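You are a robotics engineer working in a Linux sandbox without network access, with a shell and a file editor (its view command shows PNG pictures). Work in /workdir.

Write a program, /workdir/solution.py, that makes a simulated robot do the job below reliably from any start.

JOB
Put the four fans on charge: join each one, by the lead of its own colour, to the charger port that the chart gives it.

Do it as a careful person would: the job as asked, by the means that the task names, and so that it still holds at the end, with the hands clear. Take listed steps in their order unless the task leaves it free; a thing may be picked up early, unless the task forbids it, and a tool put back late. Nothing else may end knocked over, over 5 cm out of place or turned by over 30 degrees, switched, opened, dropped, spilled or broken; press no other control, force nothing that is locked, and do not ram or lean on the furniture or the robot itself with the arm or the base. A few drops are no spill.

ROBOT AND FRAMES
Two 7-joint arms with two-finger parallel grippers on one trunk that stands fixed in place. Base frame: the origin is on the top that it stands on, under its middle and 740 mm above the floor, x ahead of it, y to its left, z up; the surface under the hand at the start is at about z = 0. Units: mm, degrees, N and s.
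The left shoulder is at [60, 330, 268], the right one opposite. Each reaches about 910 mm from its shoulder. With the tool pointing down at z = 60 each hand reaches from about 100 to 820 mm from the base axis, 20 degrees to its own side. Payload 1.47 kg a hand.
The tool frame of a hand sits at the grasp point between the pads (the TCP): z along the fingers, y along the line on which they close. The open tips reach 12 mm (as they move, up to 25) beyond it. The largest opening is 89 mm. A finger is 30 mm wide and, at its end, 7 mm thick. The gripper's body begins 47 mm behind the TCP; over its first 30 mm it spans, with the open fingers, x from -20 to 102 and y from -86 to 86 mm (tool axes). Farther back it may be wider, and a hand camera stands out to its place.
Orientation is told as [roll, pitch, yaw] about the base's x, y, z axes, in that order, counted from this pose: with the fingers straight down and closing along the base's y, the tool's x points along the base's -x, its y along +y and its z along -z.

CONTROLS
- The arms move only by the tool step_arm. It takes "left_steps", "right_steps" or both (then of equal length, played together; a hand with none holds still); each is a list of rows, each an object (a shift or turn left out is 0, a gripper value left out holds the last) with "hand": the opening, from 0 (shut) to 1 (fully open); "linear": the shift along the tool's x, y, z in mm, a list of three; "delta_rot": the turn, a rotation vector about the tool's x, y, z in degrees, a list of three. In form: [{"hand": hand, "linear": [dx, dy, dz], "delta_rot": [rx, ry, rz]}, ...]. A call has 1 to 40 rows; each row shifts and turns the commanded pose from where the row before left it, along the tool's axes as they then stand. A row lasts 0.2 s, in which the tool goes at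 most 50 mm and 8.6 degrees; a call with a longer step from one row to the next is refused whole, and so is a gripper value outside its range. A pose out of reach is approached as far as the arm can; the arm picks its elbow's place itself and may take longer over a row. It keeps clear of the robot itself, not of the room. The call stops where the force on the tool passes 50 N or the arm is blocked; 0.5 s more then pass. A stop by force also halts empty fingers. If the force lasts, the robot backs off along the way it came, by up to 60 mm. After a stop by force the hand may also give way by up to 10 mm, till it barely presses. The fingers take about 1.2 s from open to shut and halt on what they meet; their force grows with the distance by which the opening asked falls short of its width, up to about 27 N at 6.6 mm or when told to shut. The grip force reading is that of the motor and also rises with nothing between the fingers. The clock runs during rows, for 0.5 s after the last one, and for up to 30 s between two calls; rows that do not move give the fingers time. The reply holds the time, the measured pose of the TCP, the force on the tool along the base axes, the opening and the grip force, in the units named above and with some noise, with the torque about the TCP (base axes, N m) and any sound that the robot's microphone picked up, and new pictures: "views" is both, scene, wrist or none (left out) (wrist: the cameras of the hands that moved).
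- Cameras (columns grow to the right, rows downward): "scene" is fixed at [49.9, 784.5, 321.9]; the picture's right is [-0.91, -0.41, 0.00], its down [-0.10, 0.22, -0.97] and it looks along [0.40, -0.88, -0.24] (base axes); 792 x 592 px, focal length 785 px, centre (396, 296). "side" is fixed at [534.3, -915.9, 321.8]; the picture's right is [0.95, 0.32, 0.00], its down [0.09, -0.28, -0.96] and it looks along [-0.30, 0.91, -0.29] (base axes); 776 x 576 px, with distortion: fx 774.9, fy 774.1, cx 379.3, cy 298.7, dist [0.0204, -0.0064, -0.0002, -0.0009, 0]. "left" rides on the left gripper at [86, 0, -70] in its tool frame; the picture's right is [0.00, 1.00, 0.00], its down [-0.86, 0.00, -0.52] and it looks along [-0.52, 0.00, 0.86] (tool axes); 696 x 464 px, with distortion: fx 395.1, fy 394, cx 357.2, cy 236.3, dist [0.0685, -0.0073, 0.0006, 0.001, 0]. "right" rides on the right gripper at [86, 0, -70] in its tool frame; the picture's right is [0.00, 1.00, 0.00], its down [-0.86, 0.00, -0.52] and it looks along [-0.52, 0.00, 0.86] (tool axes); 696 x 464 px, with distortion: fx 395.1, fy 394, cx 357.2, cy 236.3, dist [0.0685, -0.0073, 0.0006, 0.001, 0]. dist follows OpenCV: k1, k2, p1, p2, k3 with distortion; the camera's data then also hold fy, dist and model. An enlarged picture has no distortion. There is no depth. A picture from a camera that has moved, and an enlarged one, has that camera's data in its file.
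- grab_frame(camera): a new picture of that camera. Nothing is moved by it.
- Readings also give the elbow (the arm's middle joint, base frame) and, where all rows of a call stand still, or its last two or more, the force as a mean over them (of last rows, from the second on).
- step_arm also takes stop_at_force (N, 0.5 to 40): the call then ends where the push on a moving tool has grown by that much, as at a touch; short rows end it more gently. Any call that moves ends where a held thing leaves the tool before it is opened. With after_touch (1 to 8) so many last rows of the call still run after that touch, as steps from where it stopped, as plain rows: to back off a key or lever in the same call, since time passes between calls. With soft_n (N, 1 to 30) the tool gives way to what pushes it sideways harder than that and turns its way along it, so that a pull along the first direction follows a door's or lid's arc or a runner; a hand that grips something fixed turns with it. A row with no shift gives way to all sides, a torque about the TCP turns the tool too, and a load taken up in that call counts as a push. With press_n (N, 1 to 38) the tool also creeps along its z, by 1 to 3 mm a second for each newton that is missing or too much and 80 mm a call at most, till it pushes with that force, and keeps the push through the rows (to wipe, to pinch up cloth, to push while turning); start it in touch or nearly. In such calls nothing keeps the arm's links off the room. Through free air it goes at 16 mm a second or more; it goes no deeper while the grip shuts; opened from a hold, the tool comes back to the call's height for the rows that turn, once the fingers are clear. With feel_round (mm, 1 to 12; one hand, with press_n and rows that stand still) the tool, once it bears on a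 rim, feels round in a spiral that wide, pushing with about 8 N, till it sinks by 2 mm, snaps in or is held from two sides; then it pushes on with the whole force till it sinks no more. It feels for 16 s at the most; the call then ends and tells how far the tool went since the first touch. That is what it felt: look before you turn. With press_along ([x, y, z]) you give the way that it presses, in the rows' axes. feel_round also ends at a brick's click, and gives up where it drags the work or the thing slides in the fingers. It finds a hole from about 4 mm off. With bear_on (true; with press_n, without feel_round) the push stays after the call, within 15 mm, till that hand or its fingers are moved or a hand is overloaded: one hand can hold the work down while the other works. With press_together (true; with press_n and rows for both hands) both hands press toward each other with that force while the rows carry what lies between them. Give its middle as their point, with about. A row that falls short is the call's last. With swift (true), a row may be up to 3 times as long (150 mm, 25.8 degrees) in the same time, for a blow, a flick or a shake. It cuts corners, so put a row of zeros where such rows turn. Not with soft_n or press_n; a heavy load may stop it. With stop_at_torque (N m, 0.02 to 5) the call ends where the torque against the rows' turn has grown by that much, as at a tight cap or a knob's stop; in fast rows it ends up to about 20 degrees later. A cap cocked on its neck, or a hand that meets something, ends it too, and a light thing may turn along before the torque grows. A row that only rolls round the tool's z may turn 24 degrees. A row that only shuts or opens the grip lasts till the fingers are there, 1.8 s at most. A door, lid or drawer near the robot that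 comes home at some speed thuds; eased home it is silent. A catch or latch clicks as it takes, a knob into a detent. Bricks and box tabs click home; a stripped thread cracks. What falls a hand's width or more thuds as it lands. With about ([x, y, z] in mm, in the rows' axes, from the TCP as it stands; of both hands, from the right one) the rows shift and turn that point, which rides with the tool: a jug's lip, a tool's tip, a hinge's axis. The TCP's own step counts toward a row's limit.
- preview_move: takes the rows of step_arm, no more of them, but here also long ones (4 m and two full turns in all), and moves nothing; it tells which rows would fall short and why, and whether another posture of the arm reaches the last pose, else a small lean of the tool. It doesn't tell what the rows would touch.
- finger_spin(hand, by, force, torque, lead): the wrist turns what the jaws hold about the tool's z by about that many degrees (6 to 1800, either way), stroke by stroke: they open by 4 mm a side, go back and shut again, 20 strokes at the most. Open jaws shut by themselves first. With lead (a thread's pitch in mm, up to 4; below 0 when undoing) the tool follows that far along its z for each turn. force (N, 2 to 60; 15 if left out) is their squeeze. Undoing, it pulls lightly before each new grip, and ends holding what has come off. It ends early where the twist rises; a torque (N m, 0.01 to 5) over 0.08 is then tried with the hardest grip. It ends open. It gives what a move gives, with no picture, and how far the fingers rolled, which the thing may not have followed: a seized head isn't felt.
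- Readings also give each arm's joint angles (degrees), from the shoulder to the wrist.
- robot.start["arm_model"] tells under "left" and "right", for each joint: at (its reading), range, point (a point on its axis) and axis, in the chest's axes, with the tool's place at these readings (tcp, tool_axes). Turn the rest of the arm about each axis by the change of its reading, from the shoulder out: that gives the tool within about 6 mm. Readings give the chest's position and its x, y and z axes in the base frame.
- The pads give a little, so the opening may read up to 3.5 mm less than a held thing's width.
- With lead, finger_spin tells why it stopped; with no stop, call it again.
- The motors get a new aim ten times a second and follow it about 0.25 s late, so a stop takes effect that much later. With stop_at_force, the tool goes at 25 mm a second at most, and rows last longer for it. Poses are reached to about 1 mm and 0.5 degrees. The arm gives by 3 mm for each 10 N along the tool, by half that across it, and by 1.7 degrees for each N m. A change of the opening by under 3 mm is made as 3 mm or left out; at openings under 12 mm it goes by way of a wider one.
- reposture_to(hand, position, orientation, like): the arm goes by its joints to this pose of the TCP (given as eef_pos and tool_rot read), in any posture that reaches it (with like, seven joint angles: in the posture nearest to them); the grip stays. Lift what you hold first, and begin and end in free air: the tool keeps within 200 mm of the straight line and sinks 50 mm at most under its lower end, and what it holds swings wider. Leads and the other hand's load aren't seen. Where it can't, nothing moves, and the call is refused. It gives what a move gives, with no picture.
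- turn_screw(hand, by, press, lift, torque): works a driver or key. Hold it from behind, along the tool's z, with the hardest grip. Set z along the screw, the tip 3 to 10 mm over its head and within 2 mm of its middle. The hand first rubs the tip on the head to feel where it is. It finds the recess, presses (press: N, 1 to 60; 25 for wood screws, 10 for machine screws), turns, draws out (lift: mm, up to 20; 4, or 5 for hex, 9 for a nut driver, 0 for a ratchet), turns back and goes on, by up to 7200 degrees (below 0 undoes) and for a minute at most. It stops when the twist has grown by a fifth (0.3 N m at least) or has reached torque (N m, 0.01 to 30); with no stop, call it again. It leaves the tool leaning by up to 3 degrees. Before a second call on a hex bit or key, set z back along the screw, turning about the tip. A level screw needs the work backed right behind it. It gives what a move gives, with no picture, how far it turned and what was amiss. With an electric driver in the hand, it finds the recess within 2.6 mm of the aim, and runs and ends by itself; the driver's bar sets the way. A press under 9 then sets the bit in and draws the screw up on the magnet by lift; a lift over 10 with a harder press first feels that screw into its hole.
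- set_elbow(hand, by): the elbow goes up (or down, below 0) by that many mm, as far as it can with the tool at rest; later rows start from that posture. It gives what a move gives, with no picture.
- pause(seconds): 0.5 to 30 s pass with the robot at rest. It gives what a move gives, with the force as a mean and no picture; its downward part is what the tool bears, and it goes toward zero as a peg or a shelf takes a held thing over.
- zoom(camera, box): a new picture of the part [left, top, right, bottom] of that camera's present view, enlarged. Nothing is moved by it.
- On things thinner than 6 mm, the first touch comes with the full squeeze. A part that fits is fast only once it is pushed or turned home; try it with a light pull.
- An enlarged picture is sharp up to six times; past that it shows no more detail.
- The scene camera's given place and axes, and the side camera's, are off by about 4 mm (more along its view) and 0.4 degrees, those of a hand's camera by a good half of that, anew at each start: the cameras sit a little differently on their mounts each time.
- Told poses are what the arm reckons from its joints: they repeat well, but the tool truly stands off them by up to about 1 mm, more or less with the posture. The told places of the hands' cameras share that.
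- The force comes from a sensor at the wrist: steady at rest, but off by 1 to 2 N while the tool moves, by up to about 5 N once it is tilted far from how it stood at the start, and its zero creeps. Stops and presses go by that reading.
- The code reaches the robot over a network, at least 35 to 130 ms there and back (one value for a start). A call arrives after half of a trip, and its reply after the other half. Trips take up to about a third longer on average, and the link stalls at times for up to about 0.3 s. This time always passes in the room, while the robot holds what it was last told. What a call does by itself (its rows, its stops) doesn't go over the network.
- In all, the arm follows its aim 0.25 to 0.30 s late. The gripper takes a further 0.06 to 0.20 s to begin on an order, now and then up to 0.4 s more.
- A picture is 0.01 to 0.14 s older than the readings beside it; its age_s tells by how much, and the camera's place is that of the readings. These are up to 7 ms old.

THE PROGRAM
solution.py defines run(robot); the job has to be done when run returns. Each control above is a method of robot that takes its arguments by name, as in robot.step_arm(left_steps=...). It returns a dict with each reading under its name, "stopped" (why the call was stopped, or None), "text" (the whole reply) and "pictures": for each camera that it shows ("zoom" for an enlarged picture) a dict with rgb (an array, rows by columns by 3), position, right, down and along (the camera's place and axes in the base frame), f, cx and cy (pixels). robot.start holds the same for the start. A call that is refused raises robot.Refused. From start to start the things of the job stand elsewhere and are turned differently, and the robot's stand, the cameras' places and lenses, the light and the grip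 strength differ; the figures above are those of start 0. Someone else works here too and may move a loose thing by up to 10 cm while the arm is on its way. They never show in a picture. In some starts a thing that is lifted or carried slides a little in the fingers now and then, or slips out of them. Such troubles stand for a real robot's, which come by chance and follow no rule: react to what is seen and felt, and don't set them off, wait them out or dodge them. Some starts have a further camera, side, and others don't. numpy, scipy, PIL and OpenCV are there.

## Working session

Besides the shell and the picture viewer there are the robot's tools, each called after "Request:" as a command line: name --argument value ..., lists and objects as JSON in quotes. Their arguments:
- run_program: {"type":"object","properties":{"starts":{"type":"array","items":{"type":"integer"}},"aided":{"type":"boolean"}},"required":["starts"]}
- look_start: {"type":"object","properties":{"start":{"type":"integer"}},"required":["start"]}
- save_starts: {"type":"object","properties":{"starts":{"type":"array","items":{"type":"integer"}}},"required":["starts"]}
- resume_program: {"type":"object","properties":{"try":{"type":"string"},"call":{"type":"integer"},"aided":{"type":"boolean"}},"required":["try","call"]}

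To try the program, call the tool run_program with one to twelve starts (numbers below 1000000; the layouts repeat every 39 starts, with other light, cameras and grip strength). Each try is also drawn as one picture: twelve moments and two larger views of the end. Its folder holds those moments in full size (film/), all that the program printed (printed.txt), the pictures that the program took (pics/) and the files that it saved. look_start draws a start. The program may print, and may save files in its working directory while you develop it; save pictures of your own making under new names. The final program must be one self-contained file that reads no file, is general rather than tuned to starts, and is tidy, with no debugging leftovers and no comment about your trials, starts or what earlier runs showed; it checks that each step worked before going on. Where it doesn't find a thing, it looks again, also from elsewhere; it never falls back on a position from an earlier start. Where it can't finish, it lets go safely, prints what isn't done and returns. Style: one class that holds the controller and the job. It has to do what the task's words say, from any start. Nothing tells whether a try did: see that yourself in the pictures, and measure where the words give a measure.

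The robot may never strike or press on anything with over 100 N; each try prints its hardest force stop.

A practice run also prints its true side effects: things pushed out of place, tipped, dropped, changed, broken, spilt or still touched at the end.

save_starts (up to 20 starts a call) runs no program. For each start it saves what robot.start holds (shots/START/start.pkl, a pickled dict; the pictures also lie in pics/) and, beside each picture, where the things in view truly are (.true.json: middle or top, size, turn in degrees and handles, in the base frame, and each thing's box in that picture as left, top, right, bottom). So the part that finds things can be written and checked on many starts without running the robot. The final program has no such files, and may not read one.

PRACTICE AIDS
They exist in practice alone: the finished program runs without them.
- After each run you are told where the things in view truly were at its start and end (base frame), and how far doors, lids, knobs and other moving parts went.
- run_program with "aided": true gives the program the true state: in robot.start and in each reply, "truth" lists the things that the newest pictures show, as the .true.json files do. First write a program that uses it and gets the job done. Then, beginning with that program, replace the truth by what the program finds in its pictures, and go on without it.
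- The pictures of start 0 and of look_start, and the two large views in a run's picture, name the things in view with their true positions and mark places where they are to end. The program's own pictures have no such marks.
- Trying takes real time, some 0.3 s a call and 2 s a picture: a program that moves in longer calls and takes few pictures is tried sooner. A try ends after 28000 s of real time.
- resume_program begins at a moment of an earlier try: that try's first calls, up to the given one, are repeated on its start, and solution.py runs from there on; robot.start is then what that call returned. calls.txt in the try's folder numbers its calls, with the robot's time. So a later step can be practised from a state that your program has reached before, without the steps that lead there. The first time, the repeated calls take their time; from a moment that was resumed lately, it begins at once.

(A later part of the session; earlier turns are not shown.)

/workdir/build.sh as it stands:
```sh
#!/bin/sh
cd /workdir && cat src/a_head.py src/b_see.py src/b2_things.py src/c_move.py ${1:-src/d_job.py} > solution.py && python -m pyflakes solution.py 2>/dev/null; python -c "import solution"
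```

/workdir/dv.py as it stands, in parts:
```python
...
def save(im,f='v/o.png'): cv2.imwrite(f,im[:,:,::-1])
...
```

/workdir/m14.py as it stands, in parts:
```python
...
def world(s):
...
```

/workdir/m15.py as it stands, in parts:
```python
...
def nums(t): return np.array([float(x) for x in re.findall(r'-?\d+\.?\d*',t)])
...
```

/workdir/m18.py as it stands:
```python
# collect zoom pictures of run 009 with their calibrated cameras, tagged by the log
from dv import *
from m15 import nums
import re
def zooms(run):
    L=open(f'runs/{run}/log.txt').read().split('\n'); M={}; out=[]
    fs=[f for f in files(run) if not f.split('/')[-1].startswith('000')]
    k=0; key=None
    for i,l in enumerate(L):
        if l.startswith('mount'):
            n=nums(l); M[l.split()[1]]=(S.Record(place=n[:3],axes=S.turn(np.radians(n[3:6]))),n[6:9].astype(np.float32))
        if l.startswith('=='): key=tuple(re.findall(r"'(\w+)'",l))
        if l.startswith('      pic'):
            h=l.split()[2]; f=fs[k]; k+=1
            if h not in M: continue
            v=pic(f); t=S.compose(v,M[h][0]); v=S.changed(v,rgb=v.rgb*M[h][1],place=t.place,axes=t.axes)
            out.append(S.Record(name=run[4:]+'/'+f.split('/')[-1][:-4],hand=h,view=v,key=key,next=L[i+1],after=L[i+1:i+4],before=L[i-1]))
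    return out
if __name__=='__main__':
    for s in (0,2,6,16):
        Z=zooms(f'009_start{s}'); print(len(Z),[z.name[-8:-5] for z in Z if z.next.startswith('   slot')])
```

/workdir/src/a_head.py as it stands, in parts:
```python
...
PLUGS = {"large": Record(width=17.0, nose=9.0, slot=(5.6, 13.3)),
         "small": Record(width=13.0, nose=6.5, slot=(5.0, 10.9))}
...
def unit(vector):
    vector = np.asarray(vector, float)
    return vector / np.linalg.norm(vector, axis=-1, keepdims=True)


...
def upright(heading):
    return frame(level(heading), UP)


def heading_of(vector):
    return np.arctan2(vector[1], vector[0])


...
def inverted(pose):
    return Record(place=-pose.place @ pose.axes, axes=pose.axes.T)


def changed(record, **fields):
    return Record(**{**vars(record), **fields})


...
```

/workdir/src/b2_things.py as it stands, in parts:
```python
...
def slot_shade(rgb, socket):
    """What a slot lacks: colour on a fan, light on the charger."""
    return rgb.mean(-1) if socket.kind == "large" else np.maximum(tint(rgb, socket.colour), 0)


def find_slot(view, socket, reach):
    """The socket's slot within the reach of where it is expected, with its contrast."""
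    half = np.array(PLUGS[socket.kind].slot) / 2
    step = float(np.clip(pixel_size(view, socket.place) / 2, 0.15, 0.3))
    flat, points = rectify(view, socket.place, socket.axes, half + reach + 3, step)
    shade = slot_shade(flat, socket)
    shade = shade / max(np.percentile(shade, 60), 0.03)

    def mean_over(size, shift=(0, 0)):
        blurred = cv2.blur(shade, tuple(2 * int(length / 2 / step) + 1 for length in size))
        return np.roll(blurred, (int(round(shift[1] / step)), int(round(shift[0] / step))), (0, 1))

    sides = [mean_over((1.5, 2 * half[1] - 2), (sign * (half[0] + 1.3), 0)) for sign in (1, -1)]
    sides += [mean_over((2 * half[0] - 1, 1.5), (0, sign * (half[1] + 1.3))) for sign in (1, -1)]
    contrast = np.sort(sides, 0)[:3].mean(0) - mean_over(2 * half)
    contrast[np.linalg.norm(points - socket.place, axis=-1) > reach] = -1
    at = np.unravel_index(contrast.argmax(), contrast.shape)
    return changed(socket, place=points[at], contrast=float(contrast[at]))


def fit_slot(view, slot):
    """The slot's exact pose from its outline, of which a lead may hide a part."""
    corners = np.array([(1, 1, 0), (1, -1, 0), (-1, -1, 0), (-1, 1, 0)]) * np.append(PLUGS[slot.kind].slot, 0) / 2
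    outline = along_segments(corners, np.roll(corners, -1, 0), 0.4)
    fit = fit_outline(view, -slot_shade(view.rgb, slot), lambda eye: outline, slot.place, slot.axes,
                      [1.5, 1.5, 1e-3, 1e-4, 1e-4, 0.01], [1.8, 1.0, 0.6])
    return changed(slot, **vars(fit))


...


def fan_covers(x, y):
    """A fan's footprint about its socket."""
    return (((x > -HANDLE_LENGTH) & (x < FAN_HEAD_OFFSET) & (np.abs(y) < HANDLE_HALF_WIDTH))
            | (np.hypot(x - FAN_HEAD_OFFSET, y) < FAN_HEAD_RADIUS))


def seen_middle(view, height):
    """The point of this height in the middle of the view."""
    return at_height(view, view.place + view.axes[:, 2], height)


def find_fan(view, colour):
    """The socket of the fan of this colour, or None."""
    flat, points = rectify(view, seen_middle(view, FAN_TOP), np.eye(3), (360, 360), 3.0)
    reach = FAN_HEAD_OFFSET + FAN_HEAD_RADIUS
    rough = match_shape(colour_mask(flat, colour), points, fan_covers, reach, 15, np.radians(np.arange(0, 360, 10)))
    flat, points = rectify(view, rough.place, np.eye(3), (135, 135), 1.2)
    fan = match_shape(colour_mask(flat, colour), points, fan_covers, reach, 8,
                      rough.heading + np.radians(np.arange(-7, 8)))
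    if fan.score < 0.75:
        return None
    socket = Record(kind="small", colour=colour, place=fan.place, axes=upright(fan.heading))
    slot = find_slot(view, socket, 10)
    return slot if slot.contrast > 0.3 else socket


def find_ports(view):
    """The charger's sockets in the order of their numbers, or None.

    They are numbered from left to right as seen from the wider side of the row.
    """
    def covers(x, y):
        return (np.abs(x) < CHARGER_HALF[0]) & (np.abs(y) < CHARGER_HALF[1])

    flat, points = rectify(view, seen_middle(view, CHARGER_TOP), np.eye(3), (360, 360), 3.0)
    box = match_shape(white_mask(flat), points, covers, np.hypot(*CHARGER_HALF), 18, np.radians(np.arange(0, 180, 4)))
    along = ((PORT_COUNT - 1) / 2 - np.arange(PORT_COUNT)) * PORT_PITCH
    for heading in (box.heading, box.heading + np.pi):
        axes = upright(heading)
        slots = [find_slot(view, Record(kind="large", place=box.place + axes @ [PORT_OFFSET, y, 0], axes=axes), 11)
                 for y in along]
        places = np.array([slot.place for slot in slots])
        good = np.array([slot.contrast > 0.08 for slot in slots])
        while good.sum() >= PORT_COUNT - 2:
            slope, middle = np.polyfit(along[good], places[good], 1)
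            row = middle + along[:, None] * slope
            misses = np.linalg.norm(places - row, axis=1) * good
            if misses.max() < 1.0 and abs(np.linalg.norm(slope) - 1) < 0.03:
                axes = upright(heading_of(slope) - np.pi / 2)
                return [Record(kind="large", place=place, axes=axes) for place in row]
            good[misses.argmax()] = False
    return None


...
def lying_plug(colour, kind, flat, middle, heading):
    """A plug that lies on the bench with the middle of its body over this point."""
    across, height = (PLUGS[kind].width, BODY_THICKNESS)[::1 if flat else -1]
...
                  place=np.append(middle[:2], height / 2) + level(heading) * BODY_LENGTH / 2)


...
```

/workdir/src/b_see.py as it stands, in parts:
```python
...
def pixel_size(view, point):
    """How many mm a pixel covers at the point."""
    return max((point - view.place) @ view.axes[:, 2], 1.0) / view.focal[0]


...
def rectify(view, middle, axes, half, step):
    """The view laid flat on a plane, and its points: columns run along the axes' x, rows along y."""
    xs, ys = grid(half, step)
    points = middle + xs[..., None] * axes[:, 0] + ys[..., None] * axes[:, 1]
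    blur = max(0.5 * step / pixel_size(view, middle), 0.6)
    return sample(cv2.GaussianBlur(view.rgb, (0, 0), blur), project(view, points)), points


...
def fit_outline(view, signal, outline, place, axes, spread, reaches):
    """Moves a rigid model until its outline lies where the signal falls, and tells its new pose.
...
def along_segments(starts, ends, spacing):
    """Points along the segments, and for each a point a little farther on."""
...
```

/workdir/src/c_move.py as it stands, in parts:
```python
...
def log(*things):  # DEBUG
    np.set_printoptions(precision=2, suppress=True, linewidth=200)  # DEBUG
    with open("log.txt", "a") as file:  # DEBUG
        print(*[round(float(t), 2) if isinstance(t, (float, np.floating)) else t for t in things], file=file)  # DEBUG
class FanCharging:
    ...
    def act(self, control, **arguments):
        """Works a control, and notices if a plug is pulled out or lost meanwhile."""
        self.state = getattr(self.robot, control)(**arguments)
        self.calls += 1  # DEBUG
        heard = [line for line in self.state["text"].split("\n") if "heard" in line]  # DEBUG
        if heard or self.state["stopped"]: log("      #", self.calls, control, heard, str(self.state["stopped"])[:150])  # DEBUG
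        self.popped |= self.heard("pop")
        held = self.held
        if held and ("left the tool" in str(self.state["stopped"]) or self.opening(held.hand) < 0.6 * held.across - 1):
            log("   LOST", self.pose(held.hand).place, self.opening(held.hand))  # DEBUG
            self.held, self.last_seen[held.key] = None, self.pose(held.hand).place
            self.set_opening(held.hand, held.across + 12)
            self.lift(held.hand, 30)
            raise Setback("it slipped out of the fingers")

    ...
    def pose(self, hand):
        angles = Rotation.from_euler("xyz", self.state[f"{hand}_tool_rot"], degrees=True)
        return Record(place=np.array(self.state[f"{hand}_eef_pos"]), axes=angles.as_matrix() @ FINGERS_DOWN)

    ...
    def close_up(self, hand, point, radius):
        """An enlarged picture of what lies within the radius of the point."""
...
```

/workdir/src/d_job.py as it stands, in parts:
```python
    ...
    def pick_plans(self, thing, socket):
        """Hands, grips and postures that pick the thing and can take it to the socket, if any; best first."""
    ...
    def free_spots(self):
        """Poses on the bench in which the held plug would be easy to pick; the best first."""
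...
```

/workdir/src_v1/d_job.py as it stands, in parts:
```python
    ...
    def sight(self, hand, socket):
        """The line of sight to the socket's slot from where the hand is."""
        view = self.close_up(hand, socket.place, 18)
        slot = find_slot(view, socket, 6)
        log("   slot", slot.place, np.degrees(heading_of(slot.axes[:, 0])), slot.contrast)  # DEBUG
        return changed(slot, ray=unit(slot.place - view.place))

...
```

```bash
        for _, middle, heading in sorted(spots, key=lambda spot: spot[0])[:60]:
            yield lying_plug(*held.key, held.flat, middle, heading)

    def lay_down(self):
        """Lays what is held on a free part of the bench."""
        held, hand = self.held, self.held.hand
        for plug in self.free_spots():
            spot = shifted(plug, [-held.along, 0, (held.height - plug.height) / 2])
            rest = compose(spot, inverted(held))
            goals, costs = self.postures(hand, raised(rest, PICK_HOVER), held.across + 14, PICK_HOVER - 4)
            if len(goals) and any(self.pick_plans(plug, self.sockets[held.key])) and self.travel(hand, goals, costs):
                log("   lay", plug.place, np.degrees(heading_of(plug.axes[:, 0])))  # DEBUG
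                self.glide(hand, raised(rest, 25))
                break
        else:
            log("   NO SPOT")  # DEBUG
            self.glide(hand, raised(self.pose(hand), 55 - self.pose(hand).place[2]), step=5, stop_at_force=4)
        if not self.state["stopped"]:
            self.glide(hand, raised(self.pose(hand), -40), step=2, stop_at_force=4)
        self.lift(hand, 1.5)
        self.last_seen[held.key] = shifted(compose(self.pose(hand), held), [held.along, 0, 0]).place
        self.let_go(PICK_HOVER)

    def let_go(self, height):
        """Opens the fingers, draws them back and lifts the hand."""
        held, self.held = self.held, None
        self.set_opening(held.hand, held.across + 9)
        self.glide(held.hand, raised(shifted(self.pose(held.hand), [0, 0, -20]), 10), step=15)
        self.lift(held.hand, height)

    # -----------------------------------------------------------------------------------------
    # Putting a plug in

    def over(self, socket, height):
        """The tool's pose that has the held plug so high over its home, turned as it is now."""
        axes = self.pose(self.held.hand).axes
        return raised(max(seated_tools(socket, self.held), key=lambda tool: np.trace(axes.T @ tool.axes)), height)

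    def locate(self, socket):
        """The socket where the lines of sight to its slot meet, or None."""
        hand, sights, found = self.held.hand, [], socket
        for height, aside in ((SOCKET_HOVER, 0), (40, 0), (75, 25), (75, -25)):
            self.glide(hand, shifted(self.over(found, height), [0, aside, 0]), still=2)
            view = self.close_up(hand, found.place, 18)
            slot = fit_slot(view, find_slot(view, found, 7))
            log("   slot", slot.place, np.degrees(heading_of(slot.axes[:, 0])), slot.contrast, slot.support)  # DEBUG
            if slot.contrast > 0.2 and slot.support > 0.5:
                sights.append(changed(slot, ray=unit(slot.place - view.place)))
                found = changed(socket, place=meeting_point(sights, socket.place))
            if sum(sight.support for sight in sights) > 1.65:
                break
        log("   socket", found.place)  # DEBUG
        return found if sights else None

    def brush(self, socket):
        """Sweeps the plug's nose crosswise just over the slot, to clear a lead that lies on it."""
        hand, skim = self.held.hand, self.over(socket, PLUGS[socket.kind].nose + 1.5)
        for way in ([7, 8, 0], [7, -8, 0]):
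            start, end = (changed(skim, place=skim.place + sign * socket.axes @ way) for sign in (1, -1))
            self.glide(hand, raised(start, 10))
            if not self.glide(hand, start, step=2, stop_at_force=3):
                self.glide(hand, end, step=3, stop_at_force=4)
            self.lift(hand, 10)

    def push(self, socket, force, feel):
        """Pushes the plug down into the socket, feeling for it if asked; tells whether it snapped in."""
        hand = self.held.hand
        self.glide(hand, self.over(socket, 24), step=15)
        self.glide(hand, self.over(socket, 13), step=5)
        log("   over", self.pose(hand).place - self.over(socket, 0).place, self.force(hand))  # DEBUG
        if feel:
            self.act("step_arm", **{f"{hand}_steps": [{}] * 5}, press_n=force, feel_round=4,
                     press_along=self.held.axes[:, 0].tolist())
        else:
            self.glide(hand, self.over(socket, -18), step=1, stop_at_force=force)
        snapped = self.heard("snap")
        log("   pushed", force, feel, self.pose(hand).place - self.over(socket, 0).place, self.force(hand), snapped)  # DEBUG
        if not snapped: self.picture(hand)  # DEBUG
        self.lift(hand, 0.25 * max(self.force(hand)[2] - 3, 0) + (0 if snapped else 20), step=3)
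        return snapped

    def insert(self, key):
        """Takes the held plug to its socket, pushes it home and lets go."""
        hand = self.held.hand
        self.check_hold()
        if not self.travel(hand, *self.seat_postures(hand, self.sockets[key], self.held)):
            raise Setback("its socket could not be reached")
        for attempt, (force, feel) in enumerate(((20, False), (26, False), (24, True))):
            if attempt == 1:
                self.brush(socket)
            socket = self.locate(self.sockets[key])
            if socket is None:
                self.lift(hand, 40)
                self.lay_down()
                self.survey([key[0]] if key[1] == "small" else [], charger=key[1] == "large")
                raise Setback("its socket was not where it had been")
            self.check_hold()
            if self.push(socket, force, feel):
                self.seated.add(key)
                self.let_go(SOCKET_HOVER)
                self.picture(hand)  # DEBUG
                return
        self.lift(hand, SOCKET_HOVER - 20)
        raise Setback("it did not snap in")

    # -----------------------------------------------------------------------------------------
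    # The job

    def bring_out(self, key, plug):
        """Takes a plug that lies awkwardly or out of sight by any grip, or else by its lead."""
        if plug:
            with suppress(Awkward):
                return self.take(key, plug)
        for piece in self.pieces_of_lead(key)[:8]:
            with suppress(Awkward):
                return self.take(key, piece)

    def connect(self, key):
        """Makes one attempt to put the plug into its socket."""
        plug = self.search(key)
        try:
            if plug is None:
                raise Awkward("it was not found")
            self.take(key, plug, self.sockets[key])
        except Awkward as why:
            log("   awkward", why)  # DEBUG
            self.bring_out(key, plug)
            raise
        self.insert(key)

    def inspect(self):
        """Looks at the sockets, and counts a plug as loose again if its slot is bare."""
        self.popped = False
        middle = np.mean([socket.place for socket in self.sockets.values()], 0)
        for aside in (60, -60):
            point = middle + [70, aside, 0]
            hand = hand_near(point)
            if self.look_at(hand, point, 420, slant=np.radians(20)) is None:
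                continue
            for key in sorted(self.seated):
                view = self.close_up(hand, self.sockets[key].place, 30)
                slot = fit_slot(view, find_slot(view, self.sockets[key], 4))
                log("   inspect", key, slot.contrast, slot.support)  # DEBUG
                if slot.contrast > 0.3 and slot.support > 0.85:
                    self.seated.remove(key)

    def connect_all(self, setbacks):
        """Puts in the large plugs, then the small ones, the outer ones first; a stubborn one has to wait."""
        middle = np.mean([socket.place for socket in self.sockets.values()], 0)
        while True:
            keys = [key for key in self.sockets if key not in self.seated and len(setbacks[key]) < MOST_ATTEMPTS]
            if not keys:
                return
            key = min(keys, key=lambda key: (len(setbacks[key]) // 4, key[1], -abs(self.sockets[key].place[1] - middle[1])))
            log("==", key, self.calls, self.state["time"], time.process_time())  # DEBUG
            try:
                self.connect(key)
                setbacks[key].append("it came out again")
            except Setback as why:
                log("SETBACK", key, why)  # DEBUG
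                setbacks[key].append(str(why))
                with suppress(Setback):
                    if self.held:
                        self.lay_down()
            if self.popped or len(self.seated) == len(self.sockets):
                self.inspect()

    def run(self):
        setbacks = {(colour, kind): [] for colour in COLOURS for kind in PLUGS}
        try:
            for hand in HANDS:
                self.calibrate(hand)
            self.survey(COLOURS, charger=True)
            self.connect_all(setbacks)
        except Setback as why:
            print(f"Stopped: {why}.")
        for hand in HANDS:
            self.go_home(hand)
        for (colour, kind), reasons in setbacks.items():
            if (colour, kind) not in self.seated:
                print(f"Not done: the {kind} {colour} plug is not in its socket; {(reasons or ['it was not tried'])[-1]}.")
        if len(self.seated) == len(setbacks):
            print("All four fans are on charge.")
        print([(c[0] + k[0], r[:-1]) for (c, k), r in setbacks.items() if len(r) > 1])  # DEBUG


def run(robot):
    FanCharging(robot).run()
EOF
python - <<'EOF'
s=open('/workdir/src/b2_things.py').read()
s=s.replace("""    return Record(colour=colour, kind=kind, flat=flat, across=across, height=height, axes=upright(heading),
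""","""    return Record(colour=colour, kind=kind, flat=flat, across=across, height=height, along=0.0, axes=upright(heading),
""")
s=s.replace('''def plug_covers(x, y):''','''def fit_lying(view, guess):
    """The pose of a plug that lies on the bench, from a guess that is a few mm off at most."""
    return fit_plug(view, guess, [3, 3, 0.1, 0.005, 0.005, 0.1], [3.5, 1.8, 1.0])


def plug_covers(x, y):''')
s=s.replace("""        fits = [fit_plug(view, lying_plug(colour, kind, flat, shape.place, shape.heading),
                         [3, 3, 0.1, 0.005, 0.005, 0.1], [3.5, 1.8, 1.0]) for kind, flat in guesses]
""","""        fits = [fit_lying(view, lying_plug(colour, kind, flat, shape.place, shape.heading)) for kind, flat in guesses]
""")
s=s.replace('''def lead_points(views,''','''def other_lead_points(view, colour):
    """Points of the bench that are hidden from the camera by leads of the other colours."""
    flat, points = rectify(view, seen_middle(view, CORD_THICKNESS), np.eye(3), (380, 400), 1.5)
    return points[np.any([colour_mask(flat, other) for other in COLOURS if other != colour], 0)]


def lead_points(views,''')
s=s.replace("""across=CORD_THICKNESS, height=CORD_THICKNESS, along=along[index]))""","""flat=True, across=CORD_THICKNESS, height=CORD_THICKNESS, along=along[index]))""")
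s=s.replace('''def fan_covers(x, y):''','''def meeting_point(sights, expected):
    """The point nearest to the lines of sight to a slot, at about the height where it is expected."""
    weights = [(np.eye(3) - np.outer(sight.ray, sight.ray)) * sight.support ** 4 for sight in sights]
    weights.append(0.04 * np.outer(UP, UP))
    places = [sight.place for sight in sights] + [expected]
    return np.linalg.solve(sum(weights), sum(weight @ place for weight, place in zip(weights, places)))


def fan_covers(x, y):''')
open('/workdir/src/b2_things.py','w').write(s)
s=open('/workdir/src/a_head.py').read()
s=s.replace("EASY_POSTURE =","MOST_ATTEMPTS = 8\nEASY_POSTURE =")
open('/workdir/src/a_head.py','w').write(s)
EOF
./build.sh; python -m pyflakes solution.py; python --version
```

```text
Python 3.13.15
python3.13: No module named pyflakes
```

```bash
cd /workdir; sed -i 's/self.opening(held.hand) < 0.6 \* held.across - 1/self.opening(held.hand) < held.across - 2.5/' src/c_move.py; ./build.sh; cat > t2.py <<'EOF'
from m18 import *
import time
for s in (0,2,6,16):
    for z in zooms(f'009_start{s}'):
        if z.next.startswith('survey'):
            t=time.time(); P=S.find_ports(z.view); F={c:S.find_fan(z.view,c) for c in S.COLOURS}
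            print(z.name,P and P[0].place,{c:f and (f.place.round(1).tolist(),round(getattr(f,'contrast',0),2)) for c,f in F.items()},round(time.time()-t,1)); print('    ',z.next[:170])
EOF
python t2.py
cat > t3.py <<'EOF'
from m14 import *
S.log=lambda *a:None
def world2(s):
    j,P,x0,yc=world(s)
    return j,{k:S.lying_plug(*k,True,p.place-p.axes[:,0]*14,S.heading_of(p.axes[:,0])) for k,p in P.items()},x0,yc
if __name__=='__main__':
  for s in (0,2,21):
    j,P,x0,yc=world2(s); j.other_leads=np.array([[400.,0,0]])
    for key in [('teal','large'),('yellow','large'),('pink','large'),('blue','large'),('pink','small'),('blue','small'),('teal','small'),('yellow','small')]:
        if key in P:
            t=time.time(); pl=next(j.pick_plans(P[key],j.sockets[key]),None); o=f'{s} {key} {P[key].place[:2].round()} {pl and (pl[0],round(np.degrees(pl[1].tilt)))} {time.time()-t:.1f}'
            if not pl:
                t=time.time(); pl=next(j.pick_plans(P[key],None),None); o+=f' carry {pl and (pl[0],round(np.degrees(pl[1].tilt)))} {time.time()-t:.1f}'
                if pl:
                    j.held=S.changed(P[key],key=key,hand=pl[0],**vars(S.inverted(pl[1]))); j.state=dict(j.state); j.state[pl[0]+'_eef_pos']=list(P[key].place+[0,0,80])
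                    for sp in S.islice(j.free_spots(),4): o+=f'\n      {sp.place.round()} {np.degrees(S.heading_of(sp.axes[:,0])):.0f} {any(j.pick_plans(sp,j.sockets[key]))} {time.time()-t:.1f}'
                    j.held=None
            print(o,flush=True)
        j.seated.add(key)
EOF
python t3.py
```

```text
start0/014_left [269.46  40.79  30.  ] {'pink': ([429.8, 109.5, 42.2], 0.45), 'teal': ([429.8, 3.3, 42.2], 0.41), 'yellow': ([429.3, -102.6, 42.2], 0.46), 'blue': None} 2.7
     survey 450 90 [269.5   40.89  30.  ] {'pink': array([429.83, 109.55,  42.2 ]), 'teal': array([429.49,   3.33,  42.2 ]), 'yellow': array([ 429.31, -102.55,   42.2 ]), 'blu
start0/022_right [270.17  38.75  30.  ] {'pink': ([430.3, 107.9, 42.2], 0.46), 'teal': ([430.6, 1.8, 42.2], 0.43), 'yellow': ([430.6, -104.5, 42.2], 0.47), 'blue': ([421.7, -213.5, 42.2], 0.32)} 2.9
     survey 450 -90 [269.5   40.89  30.  ] {'pink': array([429.83, 109.55,  42.2 ]), 'teal': array([429.49,   3.33,  42.2 ]), 'yellow': array([ 429.31, -102.55,   42.2 ]), 'bl
start2/017_left [272.02 140.98  30.  ] {'pink': ([432.2, 210.0, 42.2], 0.37), 'teal': ([432.1, 103.5, 42.2], 0.33), 'yellow': ([431.5, -2.3, 42.2], 0.36), 'blue': ([431.2, -108.5, 42.2], 0.33)} 3.4
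     survey 450 90 [272.09 140.97  30.  ] {'pink': array([432.18, 209.72,  42.2 ]), 'teal': array([430.  , 103.54,  42.2 ]), 'yellow': array([431.57,  -2.63,  42.2 ]), 'blue':
start6/015_left [269.7  140.52  30.  ] {'pink': ([430.2, 210.0, 42.2], 0.38), 'teal': ([430.1, 103.0, 42.2], 0.49), 'yellow': ([429.9, -2.9, 42.2], 0.46), 'blue': ([429.8, -109.1, 42.2], 0.49)} 2.6
     survey 450 90 [269.62 140.56  30.  ] {'pink': array([430.15, 209.27,  42.2 ]), 'teal': array([430.06, 103.25,  42.2 ]), 'yellow': array([429.81,  -2.96,  42.2 ]), 'blue':
start16/047_left [120.06  39.43  30.  ] {'pink': ([280.5, 108.4, 42.2], 0.47), 'teal': ([280.3, 2.2, 42.2], 0.43), 'yellow': ([280.0, -104.1, 42.2], 0.49), 'blue': None} 2.2
     survey 340 90 [120.03  39.47  30.  ] {'pink': array([280.58, 108.37,  42.2 ]), 'teal': array([280.34,   2.17,  42.2 ]), 'yellow': array([ 280.03, -104.29,   42.2 ]), 'blu
start16/053_right [120.23  40.97  30.  ] {'pink': ([280.3, 110.6, 42.2], 0.46), 'teal': ([280.9, 4.1, 42.2], 0.44), 'yellow': ([281.1, -101.9, 42.2], 0.46), 'blue': ([281.6, -208.0, 42.2], 0.43)} 4.0
     survey 340 -90 [120.03  39.47  30.  ] {'pink': array([280.58, 108.37,  42.2 ]), 'teal': array([280.34,   2.17,  42.2 ]), 'yellow': array([ 280.03, -104.29,   42.2 ]), 'bl
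0 ('teal', 'large') [207. 142.] ('left', 40) 1.4
0 ('yellow', 'large') [ 204. -251.] ('right', 40) 1.7
0 ('pink', 'large') [148. 273.] ('left', 35) 3.5
0 ('blue', 'large') [ 328. -413.] ('right', 35) 2.6
0 ('pink', 'small') [127. 230.] ('left', 35) 3.0
0 ('blue', 'small') [ 345. -458.] ('right', 35) 1.5
0 ('teal', 'small') [181. 102.] None 0.0 carry ('right', 60) 0.7
      [220. 294.   4.] 90 True 3.7
      [138. 217.   4.] 150 True 5.6
      [138. 133.   4.] -150 True 8.1
      [136. 175.   4.] 180 True 10.4
0 ('yellow', 'small') [ 226. -294.] ('right', 45) 0.9
2 ('teal', 'large') [134. 261.] None 0.0 carry None 0.1
2 ('yellow', 'large') [ 111. -136.] ('right', 40) 2.5
2 ('pink', 'large') [138. 411.] ('left', 35) 2.4
2 ('blue', 'large') [ 349. -235.] ('right', 35) 1.8
2 ('pink', 'small') [157. 367.] ('left', 35) 1.5
2 ('blue', 'small') [ 346. -283.] ('right', 35) 1.7
2 ('teal', 'small') [163. 222.] ('left', 30) 1.3
2 ('yellow', 'small') [ 140. -174.] ('right', 35) 2.1
21 ('teal', 'large') [141. 297.] ('left', 45) 0.7
21 ('yellow', 'large') [  21. -148.] ('right', 30) 2.0
21 ('pink', 'large') [ 51. 462.] None 1.2 carry ('left', 35) 0.5
      [136. 490.   4.] 180 True 4.3
      [136. 455.   4.] 180 True 6.1
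      [171. 420.   4.] 180 True 7.5
      [138. 483.   4.] -150 True 8.6
21 ('blue', 'large') [ 106. -197.] ('right', 35) 2.7
21 ('pink', 'small') [ 48. 415.] None 0.0 carry None 0.1
21 ('blue', 'small') [ 106. -245.] None 0.0 carry None 0.1
21 ('teal', 'small') [114. 257.] ('left', 40) 0.8
21 ('yellow', 'small') [  27. -196.] ('right', 30) 3.1
```

```bash
cd /workdir; cat > t2.py <<'EOF'
from m18 import *
import time
orig=S.find_slot
def spy(view,socket,reach):
    r=orig(view,socket,reach)
    if socket.kind=='small': print('   ',socket.colour,socket.place.round(1),(r.place-socket.place).round(1),round(r.contrast,2),round(np.degrees(S.heading_of(socket.axes[:,0])),1), round(S.fit_slot(view,r).support,2))
    return r
S.find_slot=spy
for s in (0,2,6,16):
    for z in zooms(f'009_start{s}'):
        if z.next.startswith('survey'):
            print(z.name); F={c:S.find_fan(z.view,c) for c in S.COLOURS}
            if z.name=='start0/022_right':
                save((np.clip(S.rectify(z.view,np.array([430,-210,42.2]),np.eye(3),(120,80),0.3)[0],0,1)*255).astype(np.uint8))
EOF
python t2.py
```

```text
start0/014_left
    pink [429.2 109.2  42.2] [0.6 0.3 0. ] 0.45 0.0 1.0
    teal [430.4   5.4  42.2] [-0.6 -2.1  0. ] 0.41 0.0 1.0
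    yellow [429.2 -94.8  42.2] [ 0.1 -7.8  0. ] 0.46 1.0 1.0
start0/022_right
    pink [429.1 101.7  42.2] [1.2 6.2 0. ] 0.46 -3.0 1.0
    teal [430.3  -0.3  42.2] [0.3 2.1 0. ] 0.43 0.0 1.0
    yellow [ 429.1 -104.7   42.2] [1.5 0.3 0. ] 0.47 -1.0 1.0
    blue [ 429.1 -206.7   42.2] [-7.4 -6.7  0. ] 0.32 1.0 0.38
start2/017_left
    pink [430.6 205.5  42.2] [1.6 4.5 0. ] 0.37 -1.0 1.0
    teal [430.  103.5  42.2] [ 2.1 -0.   0. ] 0.33 -1.0 1.0
    yellow [430.6   0.3  42.2] [ 0.9 -2.7  0. ] 0.36 1.0 1.0
    blue [ 430.6 -102.3   42.2] [ 0.6 -6.3  0. ] 0.33 3.0 1.0
start6/015_left
    pink [430.1 205.5  42.2] [0.1 4.5 0. ] 0.38 -1.0 1.0
    teal [428.3 103.5  42.2] [ 1.8 -0.6  0. ] 0.49 1.0 1.0
    yellow [428.9   0.3  42.2] [ 1.  -3.3  0. ] 0.46 2.0 1.0
    blue [ 428.9 -102.9   42.2] [ 0.9 -6.3  0. ] 0.49 3.0 1.0
start16/047_left
    pink [280.2 108.4  42.2] [0.3 0.  0. ] 0.47 0.0 1.0
    teal [280.2   4.6  42.2] [ 0.  -2.4  0. ] 0.43 1.0 1.0
    yellow [280.2 -98.   42.2] [-0.3 -6.   0. ] 0.49 3.0 1.0
start16/053_right
    pink [281.1 104.2  42.2] [-0.9  6.4  0. ] 0.46 -3.0 1.0
    teal [281.1   2.2  42.2] [-0.3  1.8  0. ] 0.44 -1.0 1.0
    yellow [ 281.1 -102.2   42.2] [0.  0.3 0. ] 0.46 0.0 1.0
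    blue [ 281.1 -204.2   42.2] [ 0.4 -3.9  0. ] 0.43 2.0 1.0
```

View /workdir/v/o.png

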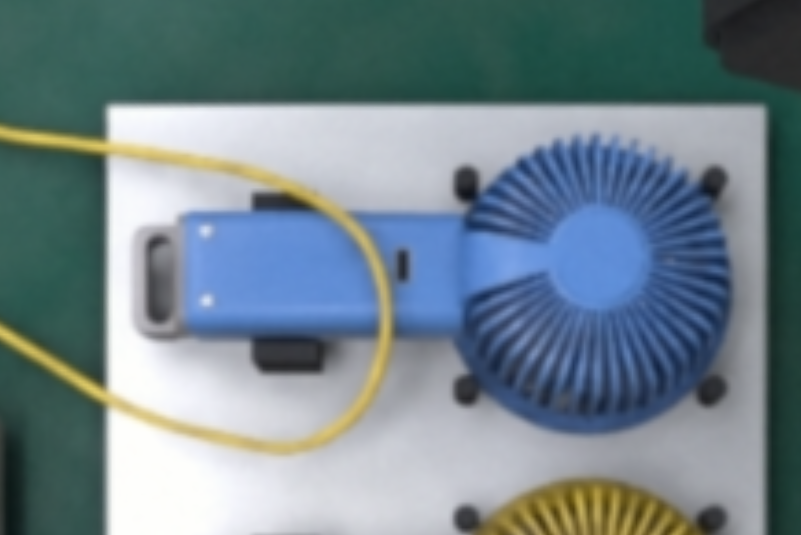

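```bash
cd /workdir; python - <<'EOF'
s=open('/workdir/src/b2_things.py').read()
a=s.index('def find_slot(');b=s.index('def meeting_point')
s=s[:a]+'''def fit_slot(view, slot):
    """The slot's exact pose from its outline, of which a lead may hide a part."""
    corners = np.array([(1, 1, 0), (1, -1, 0), (-1, -1, 0), (-1, 1, 0)]) * np.append(PLUGS[slot.kind].slot, 0) / 2
    outline = along_segments(corners, np.roll(corners, -1, 0), 0.4)
    fit = fit_outline(view, -slot_shade(view.rgb, slot), lambda eye: outline, slot.place, slot.axes,
                      [1.5, 1.5, 1e-3, 1e-4, 1e-4, 0.02], [1.8, 1.0, 0.6])
    return changed(slot, **vars(fit))


def find_slot(view, socket, reach):
    """The socket's slot within the reach of where it is expected, or None."""
    half = np.array(PLUGS[socket.kind].slot) / 2
    step = float(np.clip(pixel_size(view, socket.place) / 2, 0.15, 0.3))
    flat, points = rectify(view, socket.place, socket.axes, half + reach + 3, step)
    shade = slot_shade(flat, socket)
    shade = shade / max(np.percentile(shade, 60), 0.03)

    def mean_over(size, shift=(0, 0)):
        blurred = cv2.blur(shade, tuple(2 * int(length / 2 / step) + 1 for length in size))
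        return np.roll(blurred, (int(round(shift[1] / step)), int(round(shift[0] / step))), (0, 1))

    sides = [mean_over((1.5, 2 * half[1] - 2), (sign * (half[0] + 1.3), 0)) for sign in (1, -1)]
    sides += [mean_over((2 * half[0] - 1, 1.5), (0, sign * (half[1] + 1.3))) for sign in (1, -1)]
    contrast = np.sort(sides, 0)[:3].mean(0) - mean_over(2 * half)
    contrast[np.linalg.norm(points - socket.place, axis=-1) > reach] = 0
    fits = []
    while contrast.max() > 0.08 and len(fits) < 4 and not any(fit.support > 0.85 for fit in fits):
        place = points[np.unravel_index(contrast.argmax(), contrast.shape)]
        fits.append(fit_slot(view, changed(socket, place=place)))
        fits[-1].contrast = contrast.max()  # DEBUG
        contrast[np.linalg.norm(points - place, axis=-1) < 3] = 0
    return max((fit for fit in fits if fit.support > 0.5), key=lambda fit: fit.support, default=None)


'''+s[b:]
s=s.replace("""    slot = find_slot(view, socket, 10)
    return slot if slot.contrast > 0.3 else socket
""","""    slot = find_slot(view, socket, 11)
    return slot if slot and slot.support > 0.7 else socket
""")
s=s.replace("""        places = np.array([slot.place for slot in slots])
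        good = np.array([slot.contrast > 0.08 for slot in slots])
""","""        places = np.array([slot.place if slot else box.place for slot in slots])
        good = np.array([slot is not None for slot in slots])
""")
s=s.replace("if fan.score < 0.75:","if fan.score < 0.7:")
open('/workdir/src/b2_things.py','w').write(s)
s=open('/workdir/src/d_job.py').read()
a=s.index('            view = self.close_up(hand, found.place, 18)');b=s.index('            if sum(sight.support')
s=s[:a]+'''            reach = 4 if any(sight.support > 0.85 for sight in sights) else 12
            view = self.close_up(hand, found.place, reach + 12)
            slot = find_slot(view, found, reach)
            log("   slot", slot and (slot.place, np.degrees(heading_of(slot.axes[:, 0])).round(1), slot.contrast.round(2), slot.support.round(2)))  # DEBUG
            if slot:
                sights.append(changed(slot, ray=unit(slot.place - view.place)))
                best = max(sights, key=lambda sight: sight.support)
                sights = [sight for sight in sights if np.linalg.norm(sight.place - best.place) < 3]
                found = changed(slot if slot.support > 0.85 else found, place=meeting_point(sights, socket.place))
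'''+s[b:]
s=s.replace('''                slot = fit_slot(view, find_slot(view, self.sockets[key], 4))
                log("   inspect", key, slot.contrast, slot.support)  # DEBUG
                if slot.contrast > 0.3 and slot.support > 0.85:
''','''                slot = find_slot(view, self.sockets[key], 4)
                log("   inspect", key, slot and (slot.contrast, slot.support))  # DEBUG
                if slot and slot.support > 0.85:
''')
s=s.replace('''                self.seated.add(key)
''','''                self.sockets[key] = socket
                self.seated.add(key)
''')
open('/workdir/src/d_job.py','w').write(s)
EOF
./build.sh; cat > t2.py <<'EOF'
from m18 import *
import time
for s in (0,2,6,16):
    for z in zooms(f'009_start{s}'):
        if z.next.startswith('survey'):
            t=time.time(); P=S.find_ports(z.view); F={c:S.find_fan(z.view,c) for c in S.COLOURS}
            print(z.name,P and P[0].place,{c:f and (f.place[:2].round(1).tolist(),round(float(getattr(f,'support',0)),2),round(float(np.degrees(S.heading_of(f.axes[:,0]))),1)) for c,f in F.items()},round(time.time()-t,1))
for s in (0,2,6,16):
    o=''
    for z in zooms(f'009_start{s}'):
        if z.next.startswith('   slot'):
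            n=nums(z.next); so=S.Record(kind=z.key[1],colour=z.key[0],place=n[:3]+[3,-4,0],axes=S.upright(0.04))
            r=S.find_slot(z.view,so,12)
            o+=f' {z.key[0][0]}{z.key[1][0]}:'+(f'{np.linalg.norm(r.place-n[:3]):.1f}/{np.degrees(S.heading_of(r.axes[:,0])):.1f}/{r.contrast:.2f}/{r.support:.2f}' if r else 'None')
    print(s,o)
EOF
python t2.py
```

```text
start0/014_left [269.54  40.84  30.  ] {'pink': ([429.9, 109.5], 1.0, 0.5), 'teal': ([429.7, 3.3], 1.0, -0.2), 'yellow': ([429.3, -102.5], 1.0, 0.7), 'blue': None} 5.3
start0/022_right [270.08  38.82  30.  ] {'pink': ([430.4, 107.9], 1.0, -1.9), 'teal': ([430.5, 2.0], 1.0, -0.2), 'yellow': ([430.5, -104.3], 1.0, -0.8), 'blue': ([430.8, -210.6], 0.88, 1.2)} 4.8
start2/017_left [272.12 140.94  30.  ] {'pink': ([432.2, 209.7], 1.0, -0.6), 'teal': ([432.0, 103.5], 1.0, -0.9), 'yellow': ([431.7, -2.5], 1.0, 0.9), 'blue': ([431.3, -108.5], 1.0, 2.3)} 3.9
start6/015_left [269.65 140.56  30.  ] {'pink': ([430.2, 209.1], 1.0, -0.9), 'teal': ([430.0, 103.2], 1.0, 0.7), 'yellow': ([429.8, -3.0], 1.0, 1.4), 'blue': ([429.7, -109.2], 1.0, 1.8)} 5.9
start16/047_left [119.99  39.46  30.  ] {'pink': ([280.6, 108.4], 1.0, 0.0), 'teal': ([280.4, 2.2], 1.0, 0.5), 'yellow': ([280.1, -104.1], 1.0, 2.4), 'blue': None} 3.3
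start16/053_right [120.22  40.96  30.  ] {'pink': ([280.4, 110.8], 1.0, -2.2), 'teal': ([280.8, 4.2], 1.0, -0.7), 'yellow': ([281.2, -102.0], 1.0, -0.0), 'blue': ([281.4, -208.0], 1.0, 1.3)} 3.9
0  yl:0.0/0.1/0.80/1.00 yl:0.0/0.5/0.61/1.00 tl:0.0/-0.0/0.82/1.00 tl:0.0/0.1/0.65/1.00 pl:0.4/0.2/0.65/0.64 pl:0.0/0.1/0.73/1.00 bl:0.0/0.1/0.81/1.00 bl:0.0/0.4/0.71/1.00 bs:0.0/0.3/0.90/1.00 bs:0.1/0.9/0.90/1.00 ys:0.0/0.5/0.99/1.00 ys:8.0/0.1/0.40/0.59 ys:0.0/0.7/1.02/1.00 ys:0.7/0.3/0.84/0.76
2  yl:0.0/0.2/0.72/1.00 yl:0.0/0.4/0.63/1.00 bl:0.0/0.2/0.81/1.00 bl:1.5/1.2/0.39/0.60 bs:0.0/0.4/0.87/1.00 bs:0.1/0.9/0.86/1.00 bs:0.0/0.7/0.94/1.00 bs:0.2/1.0/0.91/1.00 ts:0.0/0.7/0.93/1.00 ts:0.0/0.7/0.94/1.00
6  yl:0.0/0.1/0.80/1.00 yl:0.0/0.1/0.44/0.65 tl:0.0/-0.0/0.82/1.00 tl:0.0/0.1/0.72/1.00 ys:0.0/0.5/0.98/1.00 ys:0.0/0.8/0.98/1.00
16  yl:0.0/0.5/0.82/1.00 yl:0.0/0.7/0.81/1.00
```

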